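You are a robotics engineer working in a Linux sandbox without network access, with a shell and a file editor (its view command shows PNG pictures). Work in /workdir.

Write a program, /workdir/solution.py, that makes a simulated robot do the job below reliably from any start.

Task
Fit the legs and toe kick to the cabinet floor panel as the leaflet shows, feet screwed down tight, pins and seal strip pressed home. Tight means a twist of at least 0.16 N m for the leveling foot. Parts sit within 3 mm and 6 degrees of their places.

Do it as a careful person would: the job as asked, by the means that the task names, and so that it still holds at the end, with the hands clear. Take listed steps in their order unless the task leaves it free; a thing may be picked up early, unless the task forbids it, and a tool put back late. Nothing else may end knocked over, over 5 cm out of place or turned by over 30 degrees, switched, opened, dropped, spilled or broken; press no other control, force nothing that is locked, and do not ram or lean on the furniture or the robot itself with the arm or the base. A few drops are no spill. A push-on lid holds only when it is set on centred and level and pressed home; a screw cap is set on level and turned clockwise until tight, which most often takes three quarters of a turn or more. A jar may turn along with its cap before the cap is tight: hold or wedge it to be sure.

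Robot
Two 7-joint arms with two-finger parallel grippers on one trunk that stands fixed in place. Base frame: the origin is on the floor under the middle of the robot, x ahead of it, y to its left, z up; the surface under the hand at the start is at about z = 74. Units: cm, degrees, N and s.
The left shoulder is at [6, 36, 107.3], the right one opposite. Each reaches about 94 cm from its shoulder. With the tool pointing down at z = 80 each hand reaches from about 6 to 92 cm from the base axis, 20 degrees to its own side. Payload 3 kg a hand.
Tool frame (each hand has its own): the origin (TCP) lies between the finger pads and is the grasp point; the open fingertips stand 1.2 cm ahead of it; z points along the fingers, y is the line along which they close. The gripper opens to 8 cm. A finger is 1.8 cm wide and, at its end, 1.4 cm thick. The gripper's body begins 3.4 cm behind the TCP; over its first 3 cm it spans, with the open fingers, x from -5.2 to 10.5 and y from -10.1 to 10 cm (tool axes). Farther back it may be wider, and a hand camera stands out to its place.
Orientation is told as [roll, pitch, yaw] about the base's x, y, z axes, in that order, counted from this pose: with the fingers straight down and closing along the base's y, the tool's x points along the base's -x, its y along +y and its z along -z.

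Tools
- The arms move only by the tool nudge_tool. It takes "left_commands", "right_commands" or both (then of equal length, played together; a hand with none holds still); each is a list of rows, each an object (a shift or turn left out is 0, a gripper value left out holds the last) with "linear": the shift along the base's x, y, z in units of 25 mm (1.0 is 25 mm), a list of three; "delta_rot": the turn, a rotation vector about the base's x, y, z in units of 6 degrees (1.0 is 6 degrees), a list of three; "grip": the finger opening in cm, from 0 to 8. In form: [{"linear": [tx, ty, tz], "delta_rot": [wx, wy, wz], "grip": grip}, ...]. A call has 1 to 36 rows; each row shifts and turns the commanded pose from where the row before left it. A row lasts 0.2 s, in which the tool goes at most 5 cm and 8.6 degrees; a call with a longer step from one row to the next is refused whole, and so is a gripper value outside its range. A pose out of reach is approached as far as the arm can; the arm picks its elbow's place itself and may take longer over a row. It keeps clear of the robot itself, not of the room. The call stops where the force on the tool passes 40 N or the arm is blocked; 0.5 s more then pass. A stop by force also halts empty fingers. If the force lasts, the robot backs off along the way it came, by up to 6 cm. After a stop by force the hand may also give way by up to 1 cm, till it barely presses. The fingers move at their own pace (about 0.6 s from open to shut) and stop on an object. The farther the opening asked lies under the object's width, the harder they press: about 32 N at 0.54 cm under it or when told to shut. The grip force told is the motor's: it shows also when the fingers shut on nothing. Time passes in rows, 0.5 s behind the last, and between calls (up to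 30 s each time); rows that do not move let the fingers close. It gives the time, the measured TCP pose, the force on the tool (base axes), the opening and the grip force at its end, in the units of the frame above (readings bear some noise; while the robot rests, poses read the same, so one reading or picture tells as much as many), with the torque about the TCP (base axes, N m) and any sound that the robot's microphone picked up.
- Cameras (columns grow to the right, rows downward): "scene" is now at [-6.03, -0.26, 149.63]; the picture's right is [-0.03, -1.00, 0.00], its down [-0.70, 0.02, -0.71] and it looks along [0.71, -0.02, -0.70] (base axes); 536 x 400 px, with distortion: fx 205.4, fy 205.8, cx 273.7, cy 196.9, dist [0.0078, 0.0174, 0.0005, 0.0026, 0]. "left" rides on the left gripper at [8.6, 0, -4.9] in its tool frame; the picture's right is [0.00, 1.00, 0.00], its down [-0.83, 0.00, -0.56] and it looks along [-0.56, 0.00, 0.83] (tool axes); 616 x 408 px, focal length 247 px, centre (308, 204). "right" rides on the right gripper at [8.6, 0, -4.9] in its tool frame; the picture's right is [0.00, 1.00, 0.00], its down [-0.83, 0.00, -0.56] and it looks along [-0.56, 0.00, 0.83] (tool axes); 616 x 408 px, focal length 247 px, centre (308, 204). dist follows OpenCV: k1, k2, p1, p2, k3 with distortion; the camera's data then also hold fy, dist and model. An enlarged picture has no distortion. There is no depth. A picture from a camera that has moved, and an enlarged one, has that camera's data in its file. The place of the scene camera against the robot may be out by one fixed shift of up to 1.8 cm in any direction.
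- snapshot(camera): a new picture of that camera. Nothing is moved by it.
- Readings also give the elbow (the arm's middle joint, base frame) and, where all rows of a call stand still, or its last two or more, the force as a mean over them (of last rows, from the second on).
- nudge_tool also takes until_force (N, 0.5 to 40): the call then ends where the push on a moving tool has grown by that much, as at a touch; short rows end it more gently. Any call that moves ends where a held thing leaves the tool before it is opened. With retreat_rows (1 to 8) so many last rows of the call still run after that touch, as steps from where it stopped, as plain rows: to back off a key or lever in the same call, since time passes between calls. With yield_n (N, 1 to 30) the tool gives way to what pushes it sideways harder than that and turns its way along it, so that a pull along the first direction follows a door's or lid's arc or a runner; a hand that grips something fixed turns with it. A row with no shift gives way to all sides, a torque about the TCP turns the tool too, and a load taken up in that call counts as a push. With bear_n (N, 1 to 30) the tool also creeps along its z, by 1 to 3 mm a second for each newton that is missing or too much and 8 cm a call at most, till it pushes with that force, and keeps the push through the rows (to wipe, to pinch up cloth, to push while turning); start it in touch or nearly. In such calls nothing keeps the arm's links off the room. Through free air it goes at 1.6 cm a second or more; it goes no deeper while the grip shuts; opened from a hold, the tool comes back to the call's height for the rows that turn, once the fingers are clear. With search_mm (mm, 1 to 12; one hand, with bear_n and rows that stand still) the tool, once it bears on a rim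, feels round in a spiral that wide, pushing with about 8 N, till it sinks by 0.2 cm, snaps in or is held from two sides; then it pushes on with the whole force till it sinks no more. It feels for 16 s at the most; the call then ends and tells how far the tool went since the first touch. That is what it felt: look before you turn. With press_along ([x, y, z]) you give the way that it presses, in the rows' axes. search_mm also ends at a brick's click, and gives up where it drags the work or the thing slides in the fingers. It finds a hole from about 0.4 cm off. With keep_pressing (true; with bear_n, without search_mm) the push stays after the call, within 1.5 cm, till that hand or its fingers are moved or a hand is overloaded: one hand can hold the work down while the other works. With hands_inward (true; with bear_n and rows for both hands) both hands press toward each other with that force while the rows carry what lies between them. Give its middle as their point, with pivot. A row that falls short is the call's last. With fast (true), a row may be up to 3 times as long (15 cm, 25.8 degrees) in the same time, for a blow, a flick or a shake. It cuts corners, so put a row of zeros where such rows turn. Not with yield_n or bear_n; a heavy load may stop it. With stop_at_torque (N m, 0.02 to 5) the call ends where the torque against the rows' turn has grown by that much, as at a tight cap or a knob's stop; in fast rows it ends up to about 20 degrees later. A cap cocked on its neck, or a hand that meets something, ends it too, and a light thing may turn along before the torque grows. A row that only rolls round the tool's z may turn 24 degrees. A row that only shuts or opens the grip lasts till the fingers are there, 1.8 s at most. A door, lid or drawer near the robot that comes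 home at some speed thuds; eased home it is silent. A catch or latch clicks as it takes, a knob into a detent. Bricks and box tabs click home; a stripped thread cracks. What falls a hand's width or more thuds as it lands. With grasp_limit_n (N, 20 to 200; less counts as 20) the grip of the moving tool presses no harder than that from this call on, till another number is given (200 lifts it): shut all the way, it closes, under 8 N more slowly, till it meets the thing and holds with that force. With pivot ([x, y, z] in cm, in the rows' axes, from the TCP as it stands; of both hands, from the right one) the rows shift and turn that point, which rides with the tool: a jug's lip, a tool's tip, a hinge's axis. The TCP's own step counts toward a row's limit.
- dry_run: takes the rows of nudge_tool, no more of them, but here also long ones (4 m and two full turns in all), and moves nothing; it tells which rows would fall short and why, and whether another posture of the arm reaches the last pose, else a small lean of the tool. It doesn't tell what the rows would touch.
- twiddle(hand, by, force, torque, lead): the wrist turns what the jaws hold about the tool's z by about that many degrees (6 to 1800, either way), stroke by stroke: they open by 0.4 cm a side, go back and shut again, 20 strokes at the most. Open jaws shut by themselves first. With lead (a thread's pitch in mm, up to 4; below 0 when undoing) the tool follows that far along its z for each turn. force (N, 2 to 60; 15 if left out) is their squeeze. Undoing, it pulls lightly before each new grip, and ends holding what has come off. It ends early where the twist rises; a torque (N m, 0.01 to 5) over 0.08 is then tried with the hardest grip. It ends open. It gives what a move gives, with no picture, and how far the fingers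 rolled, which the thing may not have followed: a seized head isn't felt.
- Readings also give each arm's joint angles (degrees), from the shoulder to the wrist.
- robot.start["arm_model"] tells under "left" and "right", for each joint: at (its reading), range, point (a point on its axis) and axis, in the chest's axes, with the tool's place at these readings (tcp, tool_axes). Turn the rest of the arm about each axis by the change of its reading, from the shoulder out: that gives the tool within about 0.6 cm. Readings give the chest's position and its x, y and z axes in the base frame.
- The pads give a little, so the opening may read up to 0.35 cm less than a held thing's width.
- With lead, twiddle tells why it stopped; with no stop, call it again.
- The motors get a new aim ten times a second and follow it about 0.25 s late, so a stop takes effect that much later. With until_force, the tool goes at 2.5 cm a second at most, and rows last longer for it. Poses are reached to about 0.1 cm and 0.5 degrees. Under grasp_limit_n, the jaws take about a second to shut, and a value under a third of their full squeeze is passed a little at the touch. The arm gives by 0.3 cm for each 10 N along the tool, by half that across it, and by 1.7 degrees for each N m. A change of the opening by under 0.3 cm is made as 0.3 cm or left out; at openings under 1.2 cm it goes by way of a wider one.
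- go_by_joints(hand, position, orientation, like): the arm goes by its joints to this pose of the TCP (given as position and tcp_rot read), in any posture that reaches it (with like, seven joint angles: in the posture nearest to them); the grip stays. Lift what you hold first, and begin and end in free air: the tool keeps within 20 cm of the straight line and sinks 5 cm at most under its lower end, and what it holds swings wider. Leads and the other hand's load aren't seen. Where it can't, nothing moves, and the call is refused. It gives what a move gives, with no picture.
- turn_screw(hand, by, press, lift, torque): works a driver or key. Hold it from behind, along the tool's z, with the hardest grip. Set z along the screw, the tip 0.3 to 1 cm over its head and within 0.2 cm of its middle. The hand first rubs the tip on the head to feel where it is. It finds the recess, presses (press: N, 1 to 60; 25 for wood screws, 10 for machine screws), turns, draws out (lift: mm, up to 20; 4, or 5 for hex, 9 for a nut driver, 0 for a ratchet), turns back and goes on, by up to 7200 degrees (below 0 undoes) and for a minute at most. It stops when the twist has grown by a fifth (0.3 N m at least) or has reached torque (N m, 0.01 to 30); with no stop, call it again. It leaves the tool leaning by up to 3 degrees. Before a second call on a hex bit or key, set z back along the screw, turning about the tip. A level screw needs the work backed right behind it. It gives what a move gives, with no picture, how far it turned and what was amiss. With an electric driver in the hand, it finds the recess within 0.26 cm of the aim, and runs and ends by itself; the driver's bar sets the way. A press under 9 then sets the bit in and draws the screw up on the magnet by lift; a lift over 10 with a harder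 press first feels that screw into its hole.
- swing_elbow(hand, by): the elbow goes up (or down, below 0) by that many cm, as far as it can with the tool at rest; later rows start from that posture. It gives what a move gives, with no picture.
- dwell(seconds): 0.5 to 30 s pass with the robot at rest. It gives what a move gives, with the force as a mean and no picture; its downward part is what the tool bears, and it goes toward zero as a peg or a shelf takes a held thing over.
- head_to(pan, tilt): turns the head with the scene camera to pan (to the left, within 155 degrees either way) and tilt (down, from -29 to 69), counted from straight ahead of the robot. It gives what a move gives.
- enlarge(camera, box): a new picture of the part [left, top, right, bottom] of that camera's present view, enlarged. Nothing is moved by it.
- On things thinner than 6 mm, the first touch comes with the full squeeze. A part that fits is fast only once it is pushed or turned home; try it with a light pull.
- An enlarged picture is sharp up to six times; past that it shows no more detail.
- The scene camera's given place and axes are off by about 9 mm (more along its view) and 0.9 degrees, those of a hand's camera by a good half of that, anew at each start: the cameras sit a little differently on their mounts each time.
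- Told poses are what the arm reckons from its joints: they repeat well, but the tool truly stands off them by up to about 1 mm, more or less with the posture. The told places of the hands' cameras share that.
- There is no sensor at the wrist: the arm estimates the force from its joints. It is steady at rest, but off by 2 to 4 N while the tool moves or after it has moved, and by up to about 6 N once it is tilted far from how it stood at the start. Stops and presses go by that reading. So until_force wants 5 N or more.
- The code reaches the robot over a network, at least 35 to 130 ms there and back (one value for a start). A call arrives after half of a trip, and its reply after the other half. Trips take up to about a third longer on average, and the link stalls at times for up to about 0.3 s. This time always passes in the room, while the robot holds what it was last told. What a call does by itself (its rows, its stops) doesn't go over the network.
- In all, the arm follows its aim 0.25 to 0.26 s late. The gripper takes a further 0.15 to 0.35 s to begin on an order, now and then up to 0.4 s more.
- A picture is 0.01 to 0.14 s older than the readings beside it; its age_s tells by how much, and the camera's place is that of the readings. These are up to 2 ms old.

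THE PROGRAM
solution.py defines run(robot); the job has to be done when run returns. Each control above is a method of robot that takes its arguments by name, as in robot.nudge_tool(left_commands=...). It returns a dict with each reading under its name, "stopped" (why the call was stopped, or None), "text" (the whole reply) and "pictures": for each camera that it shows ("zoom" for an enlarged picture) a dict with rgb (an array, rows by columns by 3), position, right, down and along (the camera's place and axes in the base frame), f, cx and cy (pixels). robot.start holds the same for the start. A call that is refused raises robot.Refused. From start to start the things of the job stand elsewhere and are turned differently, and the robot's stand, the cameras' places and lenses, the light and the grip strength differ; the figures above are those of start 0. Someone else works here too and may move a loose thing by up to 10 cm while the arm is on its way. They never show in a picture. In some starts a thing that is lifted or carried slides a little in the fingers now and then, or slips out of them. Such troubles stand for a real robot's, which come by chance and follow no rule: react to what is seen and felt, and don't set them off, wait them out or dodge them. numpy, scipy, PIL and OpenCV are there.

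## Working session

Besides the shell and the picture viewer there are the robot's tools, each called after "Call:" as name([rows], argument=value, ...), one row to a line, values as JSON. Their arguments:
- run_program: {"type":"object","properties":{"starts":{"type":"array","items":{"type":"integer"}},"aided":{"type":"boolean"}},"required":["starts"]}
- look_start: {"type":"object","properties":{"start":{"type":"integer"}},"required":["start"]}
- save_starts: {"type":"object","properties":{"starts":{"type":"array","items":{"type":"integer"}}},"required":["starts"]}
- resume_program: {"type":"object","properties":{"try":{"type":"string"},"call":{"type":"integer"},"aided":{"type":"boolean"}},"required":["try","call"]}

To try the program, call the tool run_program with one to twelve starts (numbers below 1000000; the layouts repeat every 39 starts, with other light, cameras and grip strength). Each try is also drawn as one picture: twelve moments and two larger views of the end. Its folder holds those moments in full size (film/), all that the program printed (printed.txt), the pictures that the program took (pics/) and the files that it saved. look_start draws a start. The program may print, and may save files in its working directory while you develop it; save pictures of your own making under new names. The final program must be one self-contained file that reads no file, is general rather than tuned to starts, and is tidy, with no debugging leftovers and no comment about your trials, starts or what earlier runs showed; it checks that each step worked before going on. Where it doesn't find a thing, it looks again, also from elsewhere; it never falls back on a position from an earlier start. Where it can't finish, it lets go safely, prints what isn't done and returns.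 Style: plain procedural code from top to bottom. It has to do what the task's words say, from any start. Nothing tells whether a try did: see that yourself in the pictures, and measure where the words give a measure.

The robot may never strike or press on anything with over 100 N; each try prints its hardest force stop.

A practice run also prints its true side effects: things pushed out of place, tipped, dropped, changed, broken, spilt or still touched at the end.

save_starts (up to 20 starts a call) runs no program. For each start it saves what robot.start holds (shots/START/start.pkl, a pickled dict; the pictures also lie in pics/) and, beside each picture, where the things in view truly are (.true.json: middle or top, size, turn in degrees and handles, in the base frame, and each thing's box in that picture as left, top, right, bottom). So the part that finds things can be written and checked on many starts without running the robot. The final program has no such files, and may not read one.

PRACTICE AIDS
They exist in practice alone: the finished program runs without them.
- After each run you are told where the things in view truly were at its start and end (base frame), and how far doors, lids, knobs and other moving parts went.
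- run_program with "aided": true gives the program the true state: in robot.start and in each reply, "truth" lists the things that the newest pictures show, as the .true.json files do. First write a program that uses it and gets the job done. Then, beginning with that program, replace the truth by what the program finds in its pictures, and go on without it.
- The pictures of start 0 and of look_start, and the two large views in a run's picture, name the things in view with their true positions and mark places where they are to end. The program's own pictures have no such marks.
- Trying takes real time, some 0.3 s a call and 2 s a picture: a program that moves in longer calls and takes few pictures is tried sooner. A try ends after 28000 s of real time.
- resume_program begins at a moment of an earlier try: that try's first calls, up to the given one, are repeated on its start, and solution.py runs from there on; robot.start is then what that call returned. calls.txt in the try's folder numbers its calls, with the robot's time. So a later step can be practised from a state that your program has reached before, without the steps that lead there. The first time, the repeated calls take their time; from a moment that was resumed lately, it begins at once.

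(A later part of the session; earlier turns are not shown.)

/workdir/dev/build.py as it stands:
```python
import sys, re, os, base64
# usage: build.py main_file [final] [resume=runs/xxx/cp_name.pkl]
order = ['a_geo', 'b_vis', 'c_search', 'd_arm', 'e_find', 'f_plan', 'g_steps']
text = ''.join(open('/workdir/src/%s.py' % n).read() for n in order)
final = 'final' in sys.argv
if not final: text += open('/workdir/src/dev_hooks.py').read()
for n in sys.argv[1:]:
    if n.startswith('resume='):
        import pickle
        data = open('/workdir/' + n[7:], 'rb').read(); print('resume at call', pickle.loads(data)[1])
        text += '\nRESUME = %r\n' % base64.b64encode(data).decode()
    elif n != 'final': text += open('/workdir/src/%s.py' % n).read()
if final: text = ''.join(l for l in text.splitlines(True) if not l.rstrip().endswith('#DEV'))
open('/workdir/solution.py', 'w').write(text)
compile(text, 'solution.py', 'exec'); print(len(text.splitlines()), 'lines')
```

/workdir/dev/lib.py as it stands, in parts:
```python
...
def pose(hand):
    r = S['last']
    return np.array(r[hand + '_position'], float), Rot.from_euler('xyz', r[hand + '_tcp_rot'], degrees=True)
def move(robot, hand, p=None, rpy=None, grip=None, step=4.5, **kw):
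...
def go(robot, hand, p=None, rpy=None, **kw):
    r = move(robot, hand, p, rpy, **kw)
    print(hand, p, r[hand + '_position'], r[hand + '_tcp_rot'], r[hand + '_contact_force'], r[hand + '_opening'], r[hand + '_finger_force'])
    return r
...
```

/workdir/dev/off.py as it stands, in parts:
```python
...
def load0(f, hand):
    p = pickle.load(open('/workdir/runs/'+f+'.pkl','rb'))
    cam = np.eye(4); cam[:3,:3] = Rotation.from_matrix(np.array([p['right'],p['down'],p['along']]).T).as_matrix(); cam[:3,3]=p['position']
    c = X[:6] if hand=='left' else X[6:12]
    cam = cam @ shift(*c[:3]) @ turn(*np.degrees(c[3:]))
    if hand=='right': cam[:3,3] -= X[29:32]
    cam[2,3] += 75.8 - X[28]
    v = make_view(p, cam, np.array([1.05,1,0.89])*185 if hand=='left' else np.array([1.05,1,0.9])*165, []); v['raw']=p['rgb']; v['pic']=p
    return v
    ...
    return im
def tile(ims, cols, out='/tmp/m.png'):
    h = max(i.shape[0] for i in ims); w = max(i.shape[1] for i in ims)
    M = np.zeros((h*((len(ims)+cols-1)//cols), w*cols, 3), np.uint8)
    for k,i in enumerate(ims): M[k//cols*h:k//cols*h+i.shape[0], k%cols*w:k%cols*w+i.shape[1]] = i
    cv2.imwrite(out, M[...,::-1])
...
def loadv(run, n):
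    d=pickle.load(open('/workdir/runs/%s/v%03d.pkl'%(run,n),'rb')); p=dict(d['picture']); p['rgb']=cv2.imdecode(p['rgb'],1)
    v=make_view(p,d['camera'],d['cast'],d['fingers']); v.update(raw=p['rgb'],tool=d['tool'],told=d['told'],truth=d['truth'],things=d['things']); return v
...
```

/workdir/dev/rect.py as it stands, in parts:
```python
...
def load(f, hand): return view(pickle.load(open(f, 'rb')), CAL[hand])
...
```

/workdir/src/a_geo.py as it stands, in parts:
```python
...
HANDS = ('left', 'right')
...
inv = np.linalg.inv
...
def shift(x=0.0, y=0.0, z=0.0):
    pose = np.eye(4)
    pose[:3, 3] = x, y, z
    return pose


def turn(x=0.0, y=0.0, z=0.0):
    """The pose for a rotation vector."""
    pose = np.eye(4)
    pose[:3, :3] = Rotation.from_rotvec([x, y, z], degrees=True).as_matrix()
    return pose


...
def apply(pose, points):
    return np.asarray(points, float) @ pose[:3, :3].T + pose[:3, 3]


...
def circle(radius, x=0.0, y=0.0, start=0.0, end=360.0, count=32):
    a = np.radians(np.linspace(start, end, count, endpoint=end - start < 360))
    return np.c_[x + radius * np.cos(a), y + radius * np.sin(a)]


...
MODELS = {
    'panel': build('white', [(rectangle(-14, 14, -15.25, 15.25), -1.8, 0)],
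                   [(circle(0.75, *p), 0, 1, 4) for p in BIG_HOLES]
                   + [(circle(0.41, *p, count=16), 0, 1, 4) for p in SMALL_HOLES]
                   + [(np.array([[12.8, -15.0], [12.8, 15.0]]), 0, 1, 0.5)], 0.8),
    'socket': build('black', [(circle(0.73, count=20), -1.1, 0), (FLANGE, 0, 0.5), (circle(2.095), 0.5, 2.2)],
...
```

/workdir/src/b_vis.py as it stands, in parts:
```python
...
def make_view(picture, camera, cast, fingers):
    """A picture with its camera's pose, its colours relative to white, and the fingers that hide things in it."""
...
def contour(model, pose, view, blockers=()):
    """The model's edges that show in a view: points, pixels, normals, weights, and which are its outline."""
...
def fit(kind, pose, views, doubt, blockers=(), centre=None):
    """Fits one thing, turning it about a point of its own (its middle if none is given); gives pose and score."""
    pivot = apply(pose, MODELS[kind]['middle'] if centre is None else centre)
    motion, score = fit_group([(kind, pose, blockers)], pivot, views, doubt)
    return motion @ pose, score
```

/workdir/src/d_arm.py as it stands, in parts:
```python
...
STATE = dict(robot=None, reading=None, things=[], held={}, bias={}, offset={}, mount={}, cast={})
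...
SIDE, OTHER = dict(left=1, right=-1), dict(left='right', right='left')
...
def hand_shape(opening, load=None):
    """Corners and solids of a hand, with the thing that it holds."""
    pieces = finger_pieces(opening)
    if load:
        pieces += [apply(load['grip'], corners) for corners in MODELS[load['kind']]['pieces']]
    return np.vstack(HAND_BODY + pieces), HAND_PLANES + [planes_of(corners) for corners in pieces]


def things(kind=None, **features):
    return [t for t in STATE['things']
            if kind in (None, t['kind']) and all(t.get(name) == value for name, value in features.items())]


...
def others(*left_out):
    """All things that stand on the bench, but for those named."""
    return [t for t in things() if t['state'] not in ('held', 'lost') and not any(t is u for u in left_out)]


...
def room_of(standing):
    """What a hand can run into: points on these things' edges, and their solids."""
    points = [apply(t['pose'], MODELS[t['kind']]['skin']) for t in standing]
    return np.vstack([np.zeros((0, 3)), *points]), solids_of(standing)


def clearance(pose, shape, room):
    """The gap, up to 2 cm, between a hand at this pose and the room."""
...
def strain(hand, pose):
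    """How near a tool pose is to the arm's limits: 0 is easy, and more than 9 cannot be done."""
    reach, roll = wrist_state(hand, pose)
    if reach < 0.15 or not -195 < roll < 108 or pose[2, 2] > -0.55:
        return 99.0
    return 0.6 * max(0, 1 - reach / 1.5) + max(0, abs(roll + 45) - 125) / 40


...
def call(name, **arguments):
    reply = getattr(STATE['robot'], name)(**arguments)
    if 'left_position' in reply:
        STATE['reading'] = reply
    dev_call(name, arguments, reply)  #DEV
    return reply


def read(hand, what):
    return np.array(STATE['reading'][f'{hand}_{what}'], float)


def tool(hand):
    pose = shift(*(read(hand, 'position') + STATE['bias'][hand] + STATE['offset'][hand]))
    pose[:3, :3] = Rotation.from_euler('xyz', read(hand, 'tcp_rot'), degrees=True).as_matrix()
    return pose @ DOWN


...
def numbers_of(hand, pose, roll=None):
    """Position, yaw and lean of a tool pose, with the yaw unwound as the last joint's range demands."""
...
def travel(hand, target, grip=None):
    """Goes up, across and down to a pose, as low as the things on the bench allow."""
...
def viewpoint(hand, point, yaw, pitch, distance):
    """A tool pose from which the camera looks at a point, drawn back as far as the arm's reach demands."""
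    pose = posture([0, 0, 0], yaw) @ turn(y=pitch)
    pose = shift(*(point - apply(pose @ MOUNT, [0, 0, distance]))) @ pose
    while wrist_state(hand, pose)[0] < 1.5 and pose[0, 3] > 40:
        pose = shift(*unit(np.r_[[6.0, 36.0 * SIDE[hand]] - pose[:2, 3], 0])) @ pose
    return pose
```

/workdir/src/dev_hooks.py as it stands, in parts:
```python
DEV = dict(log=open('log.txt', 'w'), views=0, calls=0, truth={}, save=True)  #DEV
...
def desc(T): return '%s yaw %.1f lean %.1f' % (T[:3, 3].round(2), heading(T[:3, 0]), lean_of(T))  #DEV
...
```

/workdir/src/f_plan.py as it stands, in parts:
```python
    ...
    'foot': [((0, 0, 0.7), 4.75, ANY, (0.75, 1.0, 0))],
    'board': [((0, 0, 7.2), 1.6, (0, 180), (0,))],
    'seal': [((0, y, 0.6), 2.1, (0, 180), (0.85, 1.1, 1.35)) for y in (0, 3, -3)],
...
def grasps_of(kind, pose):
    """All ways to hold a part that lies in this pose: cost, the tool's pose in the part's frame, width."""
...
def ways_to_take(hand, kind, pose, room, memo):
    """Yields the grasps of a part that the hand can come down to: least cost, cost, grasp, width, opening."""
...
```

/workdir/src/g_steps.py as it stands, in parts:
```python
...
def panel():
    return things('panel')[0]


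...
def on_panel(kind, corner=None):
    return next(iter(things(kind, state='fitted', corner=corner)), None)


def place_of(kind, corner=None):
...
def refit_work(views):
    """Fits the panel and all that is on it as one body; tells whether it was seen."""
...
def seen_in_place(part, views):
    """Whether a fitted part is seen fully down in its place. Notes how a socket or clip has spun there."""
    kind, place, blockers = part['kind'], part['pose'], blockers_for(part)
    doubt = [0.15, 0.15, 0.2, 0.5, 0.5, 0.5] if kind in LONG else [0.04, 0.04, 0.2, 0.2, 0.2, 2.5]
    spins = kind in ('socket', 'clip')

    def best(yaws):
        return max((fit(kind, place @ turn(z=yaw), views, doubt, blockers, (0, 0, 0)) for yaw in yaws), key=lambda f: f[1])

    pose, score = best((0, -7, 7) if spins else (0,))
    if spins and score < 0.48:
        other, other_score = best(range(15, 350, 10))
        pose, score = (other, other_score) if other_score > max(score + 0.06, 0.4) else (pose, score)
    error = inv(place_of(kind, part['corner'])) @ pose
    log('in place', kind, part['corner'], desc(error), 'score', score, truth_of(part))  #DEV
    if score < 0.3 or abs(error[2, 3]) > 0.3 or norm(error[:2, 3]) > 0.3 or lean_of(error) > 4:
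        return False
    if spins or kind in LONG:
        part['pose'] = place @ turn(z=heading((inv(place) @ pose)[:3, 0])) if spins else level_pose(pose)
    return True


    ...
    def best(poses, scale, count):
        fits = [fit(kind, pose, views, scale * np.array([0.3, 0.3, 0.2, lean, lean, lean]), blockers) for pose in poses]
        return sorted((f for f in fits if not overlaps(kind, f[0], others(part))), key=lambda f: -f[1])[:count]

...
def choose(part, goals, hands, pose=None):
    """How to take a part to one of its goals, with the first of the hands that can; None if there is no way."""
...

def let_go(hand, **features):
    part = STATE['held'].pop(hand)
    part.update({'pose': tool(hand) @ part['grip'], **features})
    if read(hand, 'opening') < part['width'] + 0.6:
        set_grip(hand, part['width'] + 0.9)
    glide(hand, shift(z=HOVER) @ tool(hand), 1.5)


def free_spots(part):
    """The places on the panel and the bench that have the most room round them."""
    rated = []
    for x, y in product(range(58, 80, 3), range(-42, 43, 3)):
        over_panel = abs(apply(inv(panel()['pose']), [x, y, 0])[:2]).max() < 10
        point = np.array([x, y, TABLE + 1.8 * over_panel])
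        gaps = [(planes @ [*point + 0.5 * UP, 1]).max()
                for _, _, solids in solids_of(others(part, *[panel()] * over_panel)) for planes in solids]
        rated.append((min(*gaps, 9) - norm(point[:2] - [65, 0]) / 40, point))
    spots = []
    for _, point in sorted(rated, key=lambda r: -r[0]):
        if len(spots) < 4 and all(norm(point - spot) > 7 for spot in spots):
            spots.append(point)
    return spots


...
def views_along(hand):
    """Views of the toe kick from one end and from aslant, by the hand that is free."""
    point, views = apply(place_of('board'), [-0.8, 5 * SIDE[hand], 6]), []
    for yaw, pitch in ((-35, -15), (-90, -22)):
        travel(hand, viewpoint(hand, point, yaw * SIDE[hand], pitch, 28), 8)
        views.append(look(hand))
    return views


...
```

```bash
cd /workdir && python3 - <<'E'
import pickle
s,n=pickle.load(open('runs/012_start4/cp_board2.pkl','rb'))
print(n, s.keys(), s['held'])
for t in s['things']: print({k:(v[:3,3].round(2) if k=='pose' else v) for k,v in t.items() if k not in('grip','barred')})
E
tail -5 solution.py | cut -c1-200; grep -n "RESUME = " solution.py | cut -c1-60
```

```text
366 dict_keys(['things', 'held', 'bias', 'offset', 'mount', 'cast']) {}
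{'kind': 'panel', 'pose': array([6.244e+01, 1.000e-02, 7.596e+01]), 'state': 'fixed'}
{'kind': 'foot', 'pose': array([ 69.78, -11.16,  83.66]), 'state': 'fitted', 'width': 4.64, 'corner': 3, 'done': True, 'hand': 'right', 'tight': True}
{'kind': 'foot', 'pose': array([ 52.78, -11.23,  83.66]), 'state': 'fitted', 'width': 4.64, 'corner': 1, 'done': True, 'hand': 'right', 'tight': True}
{'kind': 'foot', 'pose': array([52.69, 11.17, 83.66]), 'state': 'fitted', 'width': 4.67, 'corner': 0, 'done': True, 'hand': 'right', 'tight': True}
{'kind': 'foot', 'pose': array([69.69, 11.24, 83.66]), 'state': 'fitted', 'width': 4.67, 'corner': 2, 'done': True, 'hand': 'right', 'tight': True}
{'kind': 'clip', 'pose': array([ 69.78, -11.16,  78.16]), 'state': 'fitted', 'width': 4.18, 'corner': 3, 'done': True, 'hand': 'right', 'tight': True}
{'kind': 'clip', 'pose': array([69.69, 11.24, 78.16]), 'state': 'fitted', 'width': 4.18, 'corner': 2, 'done': True, 'hand': 'right', 'tight': True}
{'kind': 'seal', 'pose': array([ 72.69, -27.9 ,  74.  ]), 'state': 'loose'}
{'kind': 'board', 'pose': array([ 68.91, -22.43,  74.6 ]), 'state': 'loose'}
{'kind': 'socket', 'pose': array([ 52.78, -11.23,  75.96]), 'state': 'fitted', 'width': 4.06, 'corner': 1, 'done': True, 'hand': 'left', 'tight': True}
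{'kind': 'socket', 'pose': array([52.69, 11.17, 75.96]), 'state': 'fitted', 'width': 4.09, 'corner': 0, 'done': True, 'hand': 'left', 'tight': True}
{'kind': 'socket', 'pose': array([ 69.78, -11.16,  75.96]), 'state': 'fitted', 'width': 4.06, 'corner': 3, 'done': True, 'hand': 'left', 'tight': True}
{'kind': 'socket', 'pose': array([69.69, 11.24, 75.96]), 'state': 'fitted', 'width': 4.06, 'corner': 2, 'done': True, 'hand': 'left', 'tight': True}
{'kind': 'pin', 'pose': array([69.71,  7.64, 76.46]), 'state': 'fitted', 'width': 1.36, 'corner': 2, 'done': True, 'hand': 'left', 'tight': True}
{'kind': 'pin', 'pose': array([69.77, -7.56, 76.46]), 'state': 'fitted', 'width': 1.33, 'corner': 3, 'done': True, 'hand': 'left', 'tight': True}
{'kind': 'pin', 'pose': array([52.77, -7.63, 76.46]), 'state': 'fitted', 'width': 1.33, 'corner': 1, 'done': True, 'hand': 'left', 'tight': True}
{'kind': 'pin', 'pose': array([52.71,  7.57, 76.46]), 'state': 'fitted', 'width': 1.36, 'corner': 0, 'done': True, 'hand': 'left', 'tight': True}
{'kind': 'leg', 'pose': array([ 69.78, -11.16,  76.46]), 'state': 'fitted', 'width': 3.1, 'corner': 3, 'done': True, 'hand': 'left', 'tight': True}
{'kind': 'leg', 'pose': array([52.69, 11.17, 76.46]), 'state': 'fitted', 'width': 3.19, 'corner': 0, 'done': True, 'hand': 'left', 'tight': True}
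{'kind': 'leg', 'pose': array([ 52.78, -11.23,  76.46]), 'state': 'fitted', 'width': 3.19, 'corner': 1, 'done': True, 'hand': 'left', 'tight': True}
{'kind': 'leg', 'pose': array([69.69, 11.24, 76.46]), 'state': 'fitted', 'width': 3.19, 'corner': 2, 'done': True, 'hand': 'left', 'tight': True}
{'kind': 'socket tray', 'pose': array([65.91, 30.86, 74.  ]), 'state': 'fixed'}
{'kind': 'foot tray', 'pose': array([ 63.03, -39.37,  74.  ]), 'state': 'fixed'}
{'kind': 'rest', 'pose': array([ 68.91, -22.43,  74.  ]), 'state': 'fixed'}
{'kind': 'leaflet', 'pose': array([ 90.42, -11.7 ,  74.58]), 'state': 'fixed'}
        glide('right', shift(z=8) @ tool('right'))
    except Exception as e:
        log('dev_end', repr(e))

RESUME = 'gASVgyIAAAAAAAB9lCiMBnRoaW5nc5RdlCh9lCiMBGtpbmSUjAVwYW5lbJSMBHBvc2WUjBZudW1weS5fY29yZS5tdWx0aWFycmF5lIwMX3JlY29uc3RydWN0lJOUjAVudW1weZSMB25kYXJyYXmUk5RLAIWUQwFilIeUUpQoSwFLBEsEhpRoCowFZHR5cG
1590:RESUME = 'gASVgyIAAAAAAAB9lCiMBnRoaW5nc5RdlCh9lCiMBGtpb
```

Call:
resume_program(try="012_start4", call=366, aided=true)

```text
start 4: the program crashed; ended at 1077 s after 4 calls; force stops 0; side effects: none; picture: runs/013_start4/film.png
truly, at the start (base frame, cm): cabinet floor panel middle [72.8, 0.5, 74.9], turned -89.0 degrees; leg socket middle [59.7, 37.5, 77.1], turned -96.0 degrees; cabinet leg middle [89.2, 29.4, 77.6], turned -98.0 degrees; leg socket middle [58.5, 26.0, 77.1], turned -96.0 degrees; cabinet leg middle [82.1, 33.1, 77.6], turned -65.0 degrees; leg socket middle [67.7, 36.6, 77.1], turned -96.0 degrees; cabinet leg middle [93.5, 23.4, 77.6], turned -50.0 degrees; leg socket middle [66.4, 25.1, 77.1], turned -96.0 degrees; cabinet leg middle [82.7, 26.1, 77.6], turned -88.0 degrees; toe kick clip middle [79.5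, -34.3, 75.7], turned -115.0 degrees; toe kick clip middle [77.7, -43.2, 75.7], turned -87.0 degrees; toe kick board middle [68.8, -22.7, 78.7], turned 1.0 degrees; locking pin middle [74.9, 37.9, 76.3], turned -96.0 degrees; leveling foot middle [58.5, -35.7, 76.3], turned -85.0 degrees; locking pin middle [74.3, 32.5, 76.3], turned -96.0 degrees; leveling foot middle [59.2, -43.9, 76.3], turned -85.0 degrees
truly, at the end (base frame, cm): cabinet floor panel middle [62.4, 0.2, 74.9], turned -89.0 degrees; leg socket middle [53.0, -10.0, 76.3], turned 89.0 degrees; cabinet leg middle [53.0, -11.2, 79.9], turned 179.0 degrees; leg socket middle [52.8, 10.1, 76.3], turned -91.0 degrees; cabinet leg middle [69.8, 11.4, 79.9], turned -92.0 degrees; leg socket middle [70.0, -9.8, 76.3], turned 89.0 degrees; cabinet leg middle [52.8, 11.2, 79.9], turned -92.0 degrees; leg socket middle [69.8, 10.3, 76.3], turned -91.0 degrees; cabinet leg middle [70.0, -11.0, 79.9], turned -92.0 degrees; toe kick clip middle [70.5, 11.4, 79.7], turned -92.0 degrees; toe kick clip middle [70.6, -11.0, 79.7], turned -91.0 degrees; toe kick board middle [68.8, -22.7, 78.7], turned 1.0 degrees; locking pin middle [70.0, -7.4, 76.0], turned -130.0 degrees; leveling foot middle [69.8, 11.4, 83.2], turned 87.0 degrees; locking pin middle [69.8, 7.8, 76.0], turned -141.0 degrees; leveling foot middle [70.0, -11.0, 83.2], turned 126.0 degrees
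Traceback (most recent call last):
  File "solution.py", line 1557, in run
    do_step(*step)
    ~~~~~~~^^^^^^^
  File "solution.py", line 1523, in do_step
    set_in(min(things(kind, state='loose'),
    ~~~~~~^^^^^^^^^^^^^^^^^^^^^^^^^^^^^^^^^
  File "solution.py", line 1348, in set_in
    turn_over(part, goals, hands)
    ~~~~~~~~~^^^^^^^^^^^^^^^^^^^^
  File "solution.py", line 1224, in turn_over
    places = places_to_rest(part, [*downs, -part['pose'][2, :3]])
  File "solution.py", line 1201, in places_to_rest
    for k, spot in enumerate(free_spots(part)) for down in downs for yaw in range(0, 360, 30)]
                             ~~~~~~~~~~^^^^^^
  File "solution.py", line 1190, in free_spots
    for _, _, solids in solids_of(others(part, *[panel()] * over_panel)) for planes in solids]
                                                ~~~~~~~~~~^~~~~~~~~~~~
TypeError: can't multiply sequence by non-int of type 'numpy.bool'
```

```bash
cd /workdir && cat runs/013_start4/log.txt | cut -c1-250; ls runs/013_start4; grep -n "choose board\|dry" runs/012_start4/log.txt | tail -8 | cut -c1-300
```

```text
[366 1070] CHECKPOINT boardNone_0 call 366
[367 1073]     . r 9  [ 72.63 -11.76  92.12] [ 0.3 10.  80.3] F [-4.5 -0.8 -0.2] g 7.97 0.1 
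[368 1073]     view 201 right 247.0
[368 1073] refit work by [ 0.268  0.177 -0.182] [-0.   0.  -0.1] score 0.469 1
[368 1073] in place clip 3 [-0.   -0.04  0.18] yaw -1.7 lean 0.2 score 0.453 ('toe kick clip', [70.6, -11.0, 79.7], -91.0, 0, [78.0, 81.4])
[369 1077]     . r 9  [68.02  7.36 91.86] [-0.2  9.9 79.7] F [-0.9 -1.9  0.9] g 7.97 0.1 
[370 1077]     view 202 right 247.0
[370 1077] refit work by [-0.127 -0.013  0.028] [-0.  -0.   0.1] score 0.603 1
[370 1077] in place clip 2 [ 0.   -0.07  0.18] yaw -2.9 lean 0.1 score 0.507 ('toe kick clip', [70.5, 11.4, 79.7], -92.0, 0, [78.0, 81.4])
calls.txt
cp_boardNone_0.pkl
film
film.png
log.txt
pics
printed.txt
solution.py
v201.pkl
v202.pkl
393:[234 438] dry every row is in reach
422:[251 471] dry every row is in reach
819:[366 1070] choose board right cost 0.38 [ 68.9 -22.4  82.  180.9  -0.2  -0.    0. ] [74.1  0.  83.2 90.3 -0.1 -0.   0. ] open 3.0
```

```bash
cd /workdir && cat > dev/off2.py <<'E'
# offline: all sources + checkpoint + fake reading
import sys, glob, os, pickle
os.chdir('/tmp')
for n in ('a_geo','b_vis','c_search','d_arm','e_find','f_plan','g_steps','dev_hooks','h_main'):
    exec(compile(open('/workdir/src/%s.py'%n).read(), '/workdir/src/%s.py'%n, 'exec'), globals())
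DEV['log']=sys.stdout; DEV['save']=False
def fake_reading():
    r=dict(time=0.0)
    for h in HANDS:
        r.update({h+'_position':[48,38*SIDE[h],103], h+'_tcp_rot':[0,0,0], h+'_joint angles':[0]*7, h+'_opening':8.0, h+'_contact_force':[0,0,0], h+'_finger_force':0})
    return r
def load_cp(path):
    s,n=pickle.load(open('/workdir/runs/'+path,'rb')); STATE.update(s); STATE['reading']=fake_reading()
def loadv(run, n):
    d=pickle.load(open('/workdir/runs/%s/v%03d.pkl'%(run,n),'rb')); p=dict(d['picture']); p['rgb']=cv2.imdecode(p['rgb'],1)
    v=make_view(p,d['camera'],d['cast'],d['fingers']); v.update(raw=p['rgb'],tool=d['tool'],told=d['told'],truth=d['truth'],things=d['things']); return v
def overlay(v, items, size=420, label=''):
    us = [contour(MODELS[k], T, v) for k,T in items]
    allp = np.vstack([u[1] for u in us])
    if len(allp)==0: return np.zeros((size,size,3),np.uint8)
    c = (allp.min(0)+allp.max(0))/2; h = (allp.max(0)-allp.min(0)).max()/2*1.15+4
    s = size/(2*h); A = np.array([[s,0,size/2-s*c[0]],[0,s,size/2-s*c[1]]])
    im = cv2.warpAffine(v['raw'], A, (size,size), flags=cv2.INTER_CUBIC)
    im = (255*(im/255.)**0.6).astype(np.uint8)
    for P,uv,n,w,rim in us:
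        for q,r in zip(uv,rim):
            cv2.circle(im, tuple(np.rint((A@[*q,1])*8).astype(int)), 8, (0,255,0) if r else (0,200,255), -1, cv2.LINE_AA, 3)
    cv2.putText(im,label,(3,14),0,0.45,(255,0,255),1)
    return im
def tile(ims, cols, out='/tmp/m.png'):
    h = max(i.shape[0] for i in ims); w = max(i.shape[1] for i in ims)
    M = np.zeros((h*((len(ims)+cols-1)//cols), w*cols, 3), np.uint8)
    for k,i in enumerate(ims): M[k//cols*h:k//cols*h+i.shape[0], k%cols*w:k%cols*w+i.shape[1]] = i
    cv2.imwrite(out, M[...,::-1])
E
cat > /tmp/t1.py <<'E'
exec(open('/workdir/dev/off2.py').read())
load_cp('013_start4/cp_boardNone_0.pkl')
part=things('board')[0]
room=room_of(others(part)); memo={}
print(desc(part['pose']))
w=list(ways_to_take('right','board',part['pose'],room,memo)); print(len(w))
for least,grasp,width in grasps_of('board',part['pose'])[:2]:
    p=part['pose']@grasp
    print(numbers_of('right',p), strain('right',p), [clearance(shift(z=l)@p,hand_shape(3.0),room) for l in (0,1,2.5,4.5)])
    p=place_of('board')@grasp
    print(' goal',numbers_of('right',p), strain('right',p), [clearance(shift(z=l)@p,hand_shape(2.4),room) for l in (0,1,2.5,4.5)])
    for t in others(part):
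        c=clearance(p,hand_shape(2.4),room_of([t]))
        if c<1: print(t['kind'],c)
E
python3 /tmp/t1.py
```

```text
[ 68.91 -22.43  74.6 ] yaw 90.9 lean 0.2
0
[ 68.924 -22.405  81.8     0.859  -0.181  -0.003   0.   ] 0.0 [np.float64(-0.09844886351187654), np.float64(0.8991465386214914), 2.0, 2.0]
 goal [ 73.966   0.058  83.165 -89.772  -0.128  -0.001   0.   ] 99.0 [np.float64(1.934354278671628), 2.0, 2.0, 2.0]
[ 68.924 -22.405  81.8   180.859  -0.181  -0.003   0.   ] 0.0 [np.float64(-0.09844886351187654), np.float64(0.8991465386214914), 2.0, 2.0]
 goal [73.966  0.058 83.165 90.228 -0.128 -0.001  0.   ] 0.0 [np.float64(1.9914790133470754), 2.0, 2.0, 2.0]
```

```bash
cd /workdir && python3 - <<'E'
import re
p='src/f_plan.py'; s=open(p).read()
s=s.replace("'board': [((0, 0, 7.2), 1.6, (0, 180), (0,))],","'board': [((0, 0, 7.2), 1.6, (0, 180), (0.2, 0.6, 0.9))],")
open(p,'w').write(s)
p='src/g_steps.py'; s=open(p).read()
s=s.replace("over_panel = abs(apply(inv(panel()['pose']), [x, y, 0])[:2]).max() < 10","over_panel = int(abs(apply(inv(panel()['pose']), [x, y, 0])[:2]).max() < 10)")
open(p,'w').write(s)
E
python3 dev/build.py h_main x_end resume=runs/012_start4/cp_board2.pkl
cat > /tmp/t1.py <<'E'
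exec(open('/workdir/dev/off2.py').read())
load_cp('013_start4/cp_boardNone_0.pkl')
part=things('board')[0]
t=time.time(); print(free_spots(part), time.time()-t)
print(choose(part,[(0,place_of('board'))],['right']) is not None)
part.update(state='fitted',corner=None,pose=place_of('board'))
print(choose(things('seal')[0],[(0,place_of('seal')@turn(z=y)) for y in (0,180)],['right']) is not None)
E
python3 /tmp/t1.py
```

```text
resume at call 366
1590 lines
[array([61. ,  0. , 75.8]), array([ 79., -39.,  74.]), array([70. ,  0. , 75.8]), array([61. ,  9. , 75.8])] 0.17533159255981445
[0 0] choose board right cost 0.46 [ 68.9 -22.4  82.  180.9  -0.2  -0.    0. ] [74.   0.1 83.4 90.2 -0.1 -0.   0. ] open 3.0
True
[0 0] choose seal right cost 1.125 [ 72.7 -27.9  75.9  -0.3  -0.4   0.    0. ] [74.   0.  85.3 90.2  0.4  0.  -0. ] open 3.5
True
```

Call:
resume_program(try="012_start4", call=366, aided=true)

```text
start 4: the program crashed; ended at 1154 s after 39 calls; force stops 0; side effects: leg kick is still touched; picture: runs/014_start4/film.png
truly, at the start (base frame, cm): cabinet floor panel middle [72.8, 0.5, 74.9], turned -89.0 degrees; leg socket middle [59.7, 37.5, 77.1], turned -96.0 degrees; cabinet leg middle [89.2, 29.4, 77.6], turned -98.0 degrees; leg socket middle [58.5, 26.0, 77.1], turned -96.0 degrees; cabinet leg middle [82.1, 33.1, 77.6], turned -65.0 degrees; leg socket middle [67.7, 36.6, 77.1], turned -96.0 degrees; cabinet leg middle [93.5, 23.4, 77.6], turned -50.0 degrees; leg socket middle [66.4, 25.1, 77.1], turned -96.0 degrees; cabinet leg middle [82.7, 26.1, 77.6], turned -88.0 degrees; toe kick clip middle [79.5, -34.3, 75.7], turned -115.0 degrees; toe kick clip middle [77.7, -43.2, 75.7], turned -87.0 degrees; toe kick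 board middle [68.8, -22.7, 78.7], turned 1.0 degrees; locking pin middle [74.9, 37.9, 76.3], turned -96.0 degrees; leveling foot middle [58.5, -35.7, 76.3], turned -85.0 degrees; locking pin middle [74.3, 32.5, 76.3], turned -96.0 degrees; leveling foot middle [59.2, -43.9, 76.3], turned -85.0 degrees
truly, at the end (base frame, cm): cabinet floor panel middle [62.4, 0.2, 74.9], turned -89.0 degrees; leg socket middle [53.0, -10.0, 76.3], turned 89.0 degrees; cabinet leg middle [53.0, -11.2, 79.9], turned 179.0 degrees; leg socket middle [52.8, 10.1, 76.3], turned -91.0 degrees; cabinet leg middle [69.7, 11.4, 79.9], turned -91.0 degrees; leg socket middle [70.0, -9.8, 76.3], turned 89.0 degrees; cabinet leg middle [52.8, 11.2, 79.9], turned -92.0 degrees; leg socket middle [69.7, 10.3, 76.3], turned -89.0 degrees; cabinet leg middle [70.0, -11.0, 79.9], turned -92.0 degrees; toe kick clip middle [70.3, 11.5, 79.7], turned -89.0 degrees; toe kick clip middle [70.6, -10.9, 79.7], turned -88.0 degrees; toe kick board middle [73.7, 0.3, 80.0], turned -89.0 degrees; locking pin middle [70.0, -7.4, 76.0], turned -130.0 degrees; leveling foot middle [69.7, 11.4, 83.2], turned 88.0 degrees; leveling foot middle [70.0, -11.0, 83.2], turned 127.0 degrees; locking pin middle [53.0, -7.6, 76.0], turned -169.0 degrees
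Traceback (most recent call last):
  File "solution.py", line 1557, in run
    do_step(*step)
    ~~~~~~~^^^^^^^
  File "solution.py", line 1523, in do_step
    set_in(min(things(kind, state='loose'),
    ~~~~~~^^^^^^^^^^^^^^^^^^^^^^^^^^^^^^^^^
  File "solution.py", line 1355, in set_in
    let_go(hand, state='fitted', corner=corner, hand=hand, done=False, tight=tight,
    ~~~~~~^^^^^^^^^^^^^^^^^^^^^^^^^^^^^^^^^^^^^^^^^^^^^^^^^^^^^^^^^^^^^^^^^^^^^^^^^
TypeError: let_go() got multiple values for argument 'hand'
```

```bash
cd /workdir && cat runs/014_start4/log.txt | cut -c1-230
```

```text
[366 1070] CHECKPOINT boardNone_0 call 366
[367 1073]     . r 9  [ 72.6  -11.74  92.07] [ 0.1 10.  80.1] F [-4.4 -0.9  0.4] g 7.97 0.1 
[368 1073]     view 201 right 247.0
[368 1073] refit work by [ 0.264  0.197 -0.164] [-0.   0.  -0.1] score 0.475 1
[368 1073] in place clip 3 [-0.02 -0.    0.07] yaw 95.0 lean 0.0 score 0.532 ('toe kick clip', [70.6, -11.0, 79.7], -91.0, 0, [78.0, 81.4])
[369 1078]     . r 16  [ 73.66 -11.05  86.53] [ 0.1  0.  -0.1] F [-1.3  0.   1.3] g 7.48 0.1 
[370 1081]     . r 8 {'until_force': 10} [ 73.48 -10.89  81.95] [ 0.1  0.  -0.1] F [-0.9 -1.9  1.3] g 7.48 0.1 
[371 1082]     . r 1  [ 73.49 -10.94  81.97] [0.1 0.  0. ] F [-0.7 -0.2  0.6] g 2.09 0.1 
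[372 1084]     . r 1  [ 73.49 -10.94  81.97] [0.1 0.  0. ] F [-0.9 -0.3  0.7] g 4.0 0.1 
[373 1086]     . r 6  [ 73.44 -10.98  86.5 ] [ 0.1  0.  -0.1] F [-2.1 -0.3 -1.5] g 4.0 0.1 
[374 1089]     . r 16  [ 72.99 -11.62  91.87] [-0.1  9.9 80.3] F [-1.6 -1.   0.1] g 8.0 0.2 
[375 1089]     view 202 right 247.0
[375 1089] refit work by [0.028 0.    0.051] [-0. -0.  0.] score 0.497 1
[375 1089] in place clip 3 [-0.04  0.01  0.13] yaw 104.7 lean 0.0 score 0.538 ('toe kick clip', [70.6, -10.9, 79.7], -88.0, 0, [78.0, 81.4])
[376 1095]     . r 16  [ 73.58 -10.93  86.65] [-0.1  0.1  0.1] F [-2.  -0.6  1.3] g 7.48 0.1 
[377 1098]     . r 8 {'until_force': 10} [ 73.58 -10.92  82.06] [-0.1  0.1  0.1] F [0.3 0.1 0.9] g 7.48 0.1 
[378 1099]     . r 1  [ 73.59 -10.92  82.05] [-0.1  0.1  0.1] F [ 0.4 -0.2  0.9] g 2.03 0.0 
[379 1100]     . r 1  [ 73.59 -10.92  82.05] [-0.1  0.1  0.1] F [ 0.4 -0.1  0.8] g 4.03 0.0 
[380 1102]     . r 6  [ 73.58 -10.97  86.6 ] [-0.1  0.1  0.1] F [-1.  -0.8 -0.5] g 4.03 0.0 
[381 1106]     . r 16  [ 72.89 -11.65  91.96] [ 0.4  9.8 80.1] F [-1.5 -0.5  0.8] g 8.0 0.1 
[382 1106]     view 203 right 247.0
[382 1106] refit work by [-0.015 -0.005 -0.022] [-0.  -0.  -0.1] score 0.477 1
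[382 1106] in place clip 3 [-0.03  0.01  0.12] yaw 75.3 lean 0.0 score 0.551 ('toe kick clip', [70.6, -10.9, 79.7], -88.0, 0, [78.0, 81.4])
[383 1112]     . r 16  [ 73.56 -10.89  86.57] [-0.4  0.1  0.1] F [-0.1 -0.7  1. ] g 7.51 0.1 
[384 1114]     . r 8 {'until_force': 10} [ 73.54 -10.96  81.97] [-0.4  0.1  0.1] F [-1.5 -0.4  0.4] g 7.51 0.0 
[385 1115]     . r 1  [ 73.53 -10.96  81.98] [-0.4  0.1  0.1] F [-1.4 -0.3  0.3] g 2.06 0.0 
[386 1116]     . r 1  [ 73.53 -10.96  81.98] [-0.4  0.1  0.1] F [-1.3 -0.4  0.3] g 3.94 0.0 
[387 1118]     . r 6  [ 73.56 -10.99  86.56] [0.1 0.  0.1] F [-1.  -1.  -1.6] g 3.94 0.1 
[388 1122]     . r 16  [67.9   7.35 91.9 ] [ 0.2 10.1 79.8] F [-2.4 -2.7 -0.6] g 7.95 0.0 
[389 1122]     view 204 right 247.0
[389 1122] refit work by [-0.148 -0.019 -0.053] [-0.   0.   0.2] score 0.567 1
[389 1122] in place clip 2 [-0.   -0.07  0.18] yaw -3.1 lean 0.1 score 0.521 ('toe kick clip', [70.5, 11.4, 79.7], -92.0, 0, [78.0, 81.4])
[389 1122] choose board right cost 0.408 [ 68.9 -22.4  82.  180.9  -0.2  -0.    0. ] [74.1  0.2 83.2 90.3 -0.1 -0.   0. ] open 3.0
[390 1127]     . r 18  [ 68.86 -22.37  86.49] [   0.2    0.  -178.9] F [-1.3 -0.5  1.4] g 2.99 0.0 
[391 1127]     view 205 right 247.0
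[391 1127] refit board by [-0.048 -0.06  -0.036] [ 0.  -0.  -0.3] score 0.805
[392 1129]     . r 3 {'until_force': 12} [ 68.9  -22.49  83.57] [   0.2    0.  -179. ] F [-0.2 -1.2  1.8] g 2.99 0.0 
[393 1131]     . r 4 {'until_force': 10} [ 68.81 -22.4   82.  ] [   0.2    0.  -178.9] F [-0.3 -2.   1.3] g 2.99 0.0 
[394 1132]     . r 1  [ 68.81 -22.4   82.01] [   0.2    0.  -178.9] F [-0.1 -1.8  1.5] g 1.59 34.2 
[395 1133]     . r 4  [ 68.84 -22.48  84.53] [   0.2    0.  -178.9] F [-0.4 -2.  -3.8] g 1.59 34.1 
[396 1139]     . r 24  [74.84  0.32 86.08] [-0.1 -0.1 91. ] F [-1.9  0.  -0.7] g 1.59 33.9 
[397 1142]     . l 13  [ 63.04  13.12 102.92] [ -0.3 -14.1 -33.2] F [ 1.9 -1.2 -0.2] g 8.0 0.0 {'left hand out of reach, approached as far as the arm can': 'row 11 (row 11: the arm would meet the other arm; short by 1.1 cm and 1.0
[398 1144]     . l 6  [63.68 11.93 97.55] [ -0.1 -15.1 -35. ] F [-0.7 -0.1  0.5] g 8.0 0.1 
[399 1144]     view 206 left 247.0
[400 1147]     . l 13  [73.25 18.71 96.03] [  0.2 -21.7 -90. ] F [ 0.1 -1.2  1.7] g 8.0 0.0 
[401 1147]     view 207 left 247.0
[401 1147] held board by [ 0.066  0.038 -0.104] [ 0.8  0.3 -0.6] score 0.639 1
[401 1147] refit work by [ 0.154 -0.288  0.064] [-0.   0.   0.6] score 0.55 1
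[402 1149]     . r 2 {'until_force': 8} [74.87  0.26 85.82] [ 0.7 -0.1 90.9] F [-2.4 -1.6 -3.2] g 1.59 33.6 
[402 1149] board 0.6 2.6 [0.592 0.047 2.637] [-0.1 -0.1  0. ]
[403 1151]     . r 4 {'until_force': 8} [74.14  0.19 85.64] [ 0.7 -0.1 90.9] F [-1.6 -1.7 -1.2] g 1.59 33.5 
[403 1151] board -0.15 2.5 [-0.138 -0.023  2.457] [-0.1 -0.1  0. ]
[404 1153]     . r 6 {'until_force': 8} [74.14  0.17 84.4 ] [ 0.7 -0.1 90.9] F [-1.  -1.1 -0.5] g 1.59 34.1 
[404 1153] board -0.15 1.2 [-0.138 -0.043  1.217] [-0.1 -0.1  0. ]
[405 1154]     . r 6 {'until_force': 8} [74.23  0.23 83.23] [ 0.7  0.  90.9] F [-3.3 -0.8  2.7] g 1.59 33.8 
[405 1154] board 0 -0.15 [-0.048  0.017  0.047] [-0.2 -0.1  0. ]
```

View /workdir/runs/014_start4/film.png

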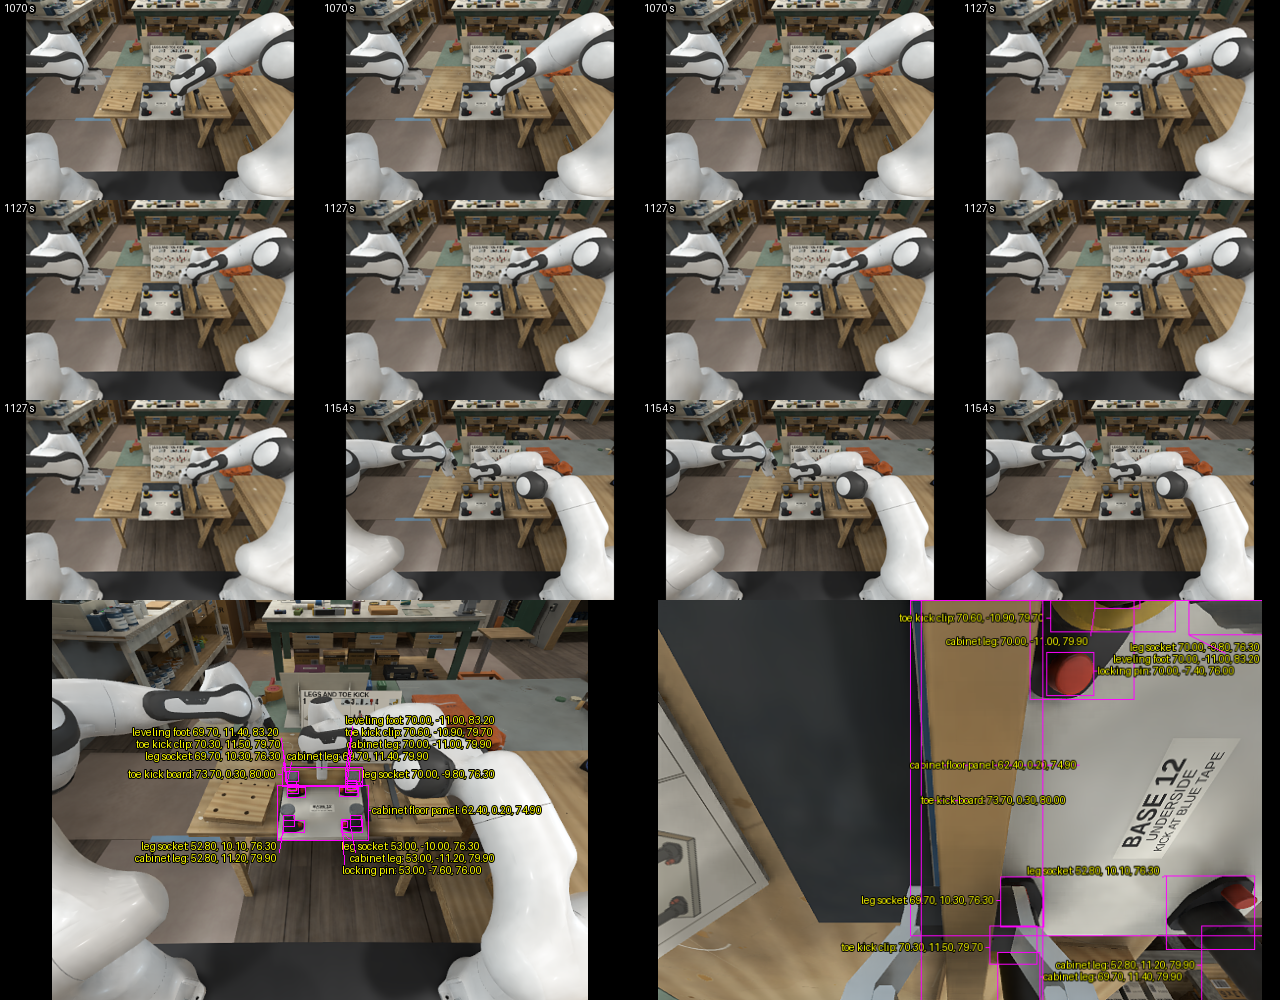

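```bash
cd /workdir && cat > /tmp/t1.py <<'E'
exec(open('/workdir/dev/off2.py').read())
ims=[]
for n,c in ((201,3),(202,3),(204,2)):
    v=loadv('014_start4',n)
    clip=[t for t in v['things'] if t['kind']=='clip' and (t['pose'][1,3]<0)==(c==3)][0]
    ims.append(overlay(v,[('clip',clip['pose'])],400,str(n)))
v=loadv('014_start4',201); ims.append(cv2.resize(v['raw'],(400,265)))
for n in (206,207):
    v=loadv('014_start4',n); ims.append(cv2.resize(v['raw'],(400,265)))
tile(ims,3)
E
python3 /tmp/t1.py
```

```text
(no output)
```

View /tmp/m.png

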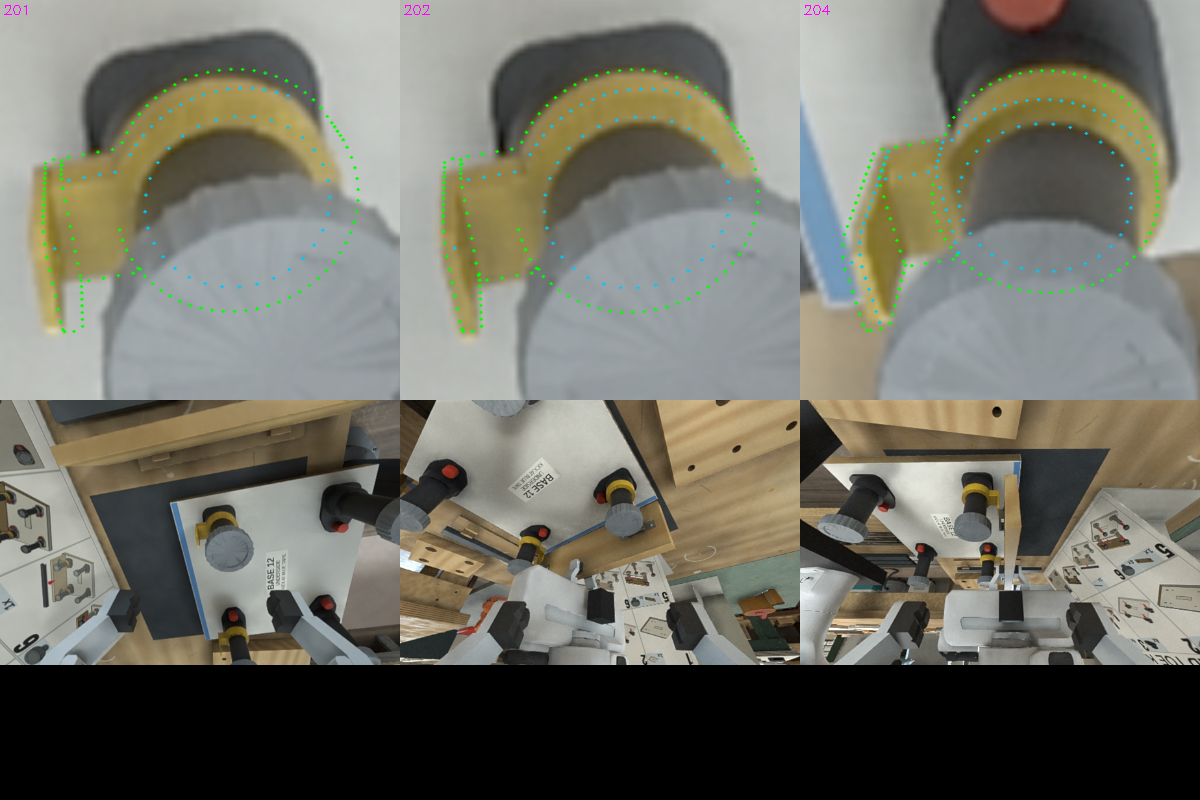

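```bash
cd /workdir && python3 - <<'E'
p='src/g_steps.py'; s=open(p).read()
old=s[s.index("    def best(yaws):\n        return max((fit(kind, place @ turn(z=yaw)"):s.index("    error = inv(place_of(kind, part['corner'])) @ pose")]
new='''    def rated(yaw):
        pose, score = fit(kind, place @ turn(z=yaw), views, doubt, blockers, (0, 0, 0))
        shown = sum(contour(MODELS[kind], pose, view, blockers)[3].sum() for view in views)
        return (score - 0.12) * shown * (1.15 if abs(yaw) < 10 else 1), score, pose

    fits = [rated(yaw) for yaw in ((0, -7, 7) if spins else (0,))]
    if spins and max(score for _, score, _ in fits) < 0.48:
        fits += [rated(yaw) for yaw in range(15, 350, 10)]
    _, score, pose = max(fits, key=lambda f: f[0])
'''
s=s.replace(old,new)
s=s.replace('''def let_go(hand, **features):
    part = STATE['held'].pop(hand)
    part.update({'pose': tool(hand) @ part['grip'], **features})''','''def let_go(hand, **features):
    part = STATE['held'].pop(hand)
    part.update({'pose': tool(hand) @ part['grip'], 'hand': hand, **features})''')
s=s.replace("""    let_go(hand, state='fitted', corner=corner, hand=hand, done=False, tight=tight,
           pose=place_of(kind, corner) @ turn(z=yaw))""","""    let_go(hand, state='fitted', corner=corner, done=False, tight=tight, pose=place_of(kind, corner) @ turn(z=yaw))""")
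s=s.replace("""[-0.8, 5 * SIDE[hand], 6]), []
    for yaw, pitch in ((-35, -15), (-90, -22)):
        travel(hand, viewpoint(hand, point, yaw * SIDE[hand], pitch, 28), 8)""","""[-0.8, 7 * SIDE[hand], 6]), []
    for yaw, pitch in ((-45, -22), (-90, -24)):
        travel(hand, viewpoint(hand, point, yaw * SIDE[hand], pitch, 29), 8)""")
open(p,'w').write(s)
E
cat > /tmp/t1.py <<'E'
exec(open('/workdir/dev/off2.py').read())
for n,c in ((201,3),(202,3),(204,2)):
    for spin in (0,12,-25,60,170):
        load_cp('014_start4/cp_boardNone_0.pkl')
        v=loadv('014_start4',n); DEV['truth']=None
        lg=log; log=lambda *a:None
        refit_work([v]); log=lg
        clip=on_panel('clip',c); clip['pose']=clip['pose']@turn(z=spin)
        t=time.time(); seen_in_place(clip,[v]); print('   ',n,spin,round(time.time()-t,1))
print(viewpoint('left',np.array([73.2,7,82]),-45,-22,29)[:3,3], viewpoint('left',np.array([73.2,7,82]),-90,-24,29)[:3,3])
E
python3 /tmp/t1.py; python3 dev/build.py h_main x_end resume=runs/012_start4/cp_board2.pkl
```

```text
[0 0] in place clip 3 [-0.   -0.04  0.18] yaw -1.8 lean 0.2 score 0.471 None
    201 0 0.9
[0 0] in place clip 3 [-0.   -0.04  0.18] yaw -1.9 lean 0.2 score 0.47 None
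    201 12 0.9
[0 0] in place clip 3 [-0.   -0.04  0.18] yaw -1.8 lean 0.2 score 0.471 None
    201 -25 0.9
[0 0] in place clip 3 [-0.02 -0.01  0.09] yaw 54.5 lean 0.0 score 0.454 None
    201 60 0.1
[0 0] in place clip 3 [-0.   -0.03  0.18] yaw -2.1 lean 0.2 score 0.466 None
    201 170 0.9
[0 0] in place clip 3 [-0.01 -0.02  0.25] yaw 1.5 lean 0.1 score 0.462 None
    202 0 0.9
[0 0] in place clip 3 [-0.01 -0.02  0.25] yaw 1.4 lean 0.1 score 0.46 None
    202 12 0.9
[0 0] in place clip 3 [-0.01 -0.02  0.26] yaw 1.1 lean 0.1 score 0.46 None
    202 -25 0.9
[0 0] in place clip 3 [-0.03  0.01  0.16] yaw 56.9 lean 0.0 score 0.465 None
    202 60 0.1
[0 0] in place clip 3 [-0.01 -0.02  0.25] yaw 1.4 lean 0.1 score 0.46 None
    202 170 1.0
[0 0] in place clip 2 [-0.   -0.07  0.18] yaw -3.1 lean 0.1 score 0.524 None
    204 0 0.2
[0 0] in place clip 2 [-0.01 -0.02  0.1 ] yaw 7.2 lean 0.1 score 0.49 None
    204 12 0.1
[0 0] in place clip 2 [-0.   -0.07  0.18] yaw -3.1 lean 0.1 score 0.524 None
    204 -25 0.9
[0 0] in place clip 2 [-0.01  0.01  0.01] yaw 59.8 lean 0.0 score 0.605 None
    204 60 0.1
[0 0] in place clip 2 [-0.01 -0.07  0.19] yaw -3.4 lean 0.1 score 0.52 None
    204 170 0.8
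[63.086 17.114 96.79 ] [73.2   21.811 96.282]
resume at call 366
1591 lines
```

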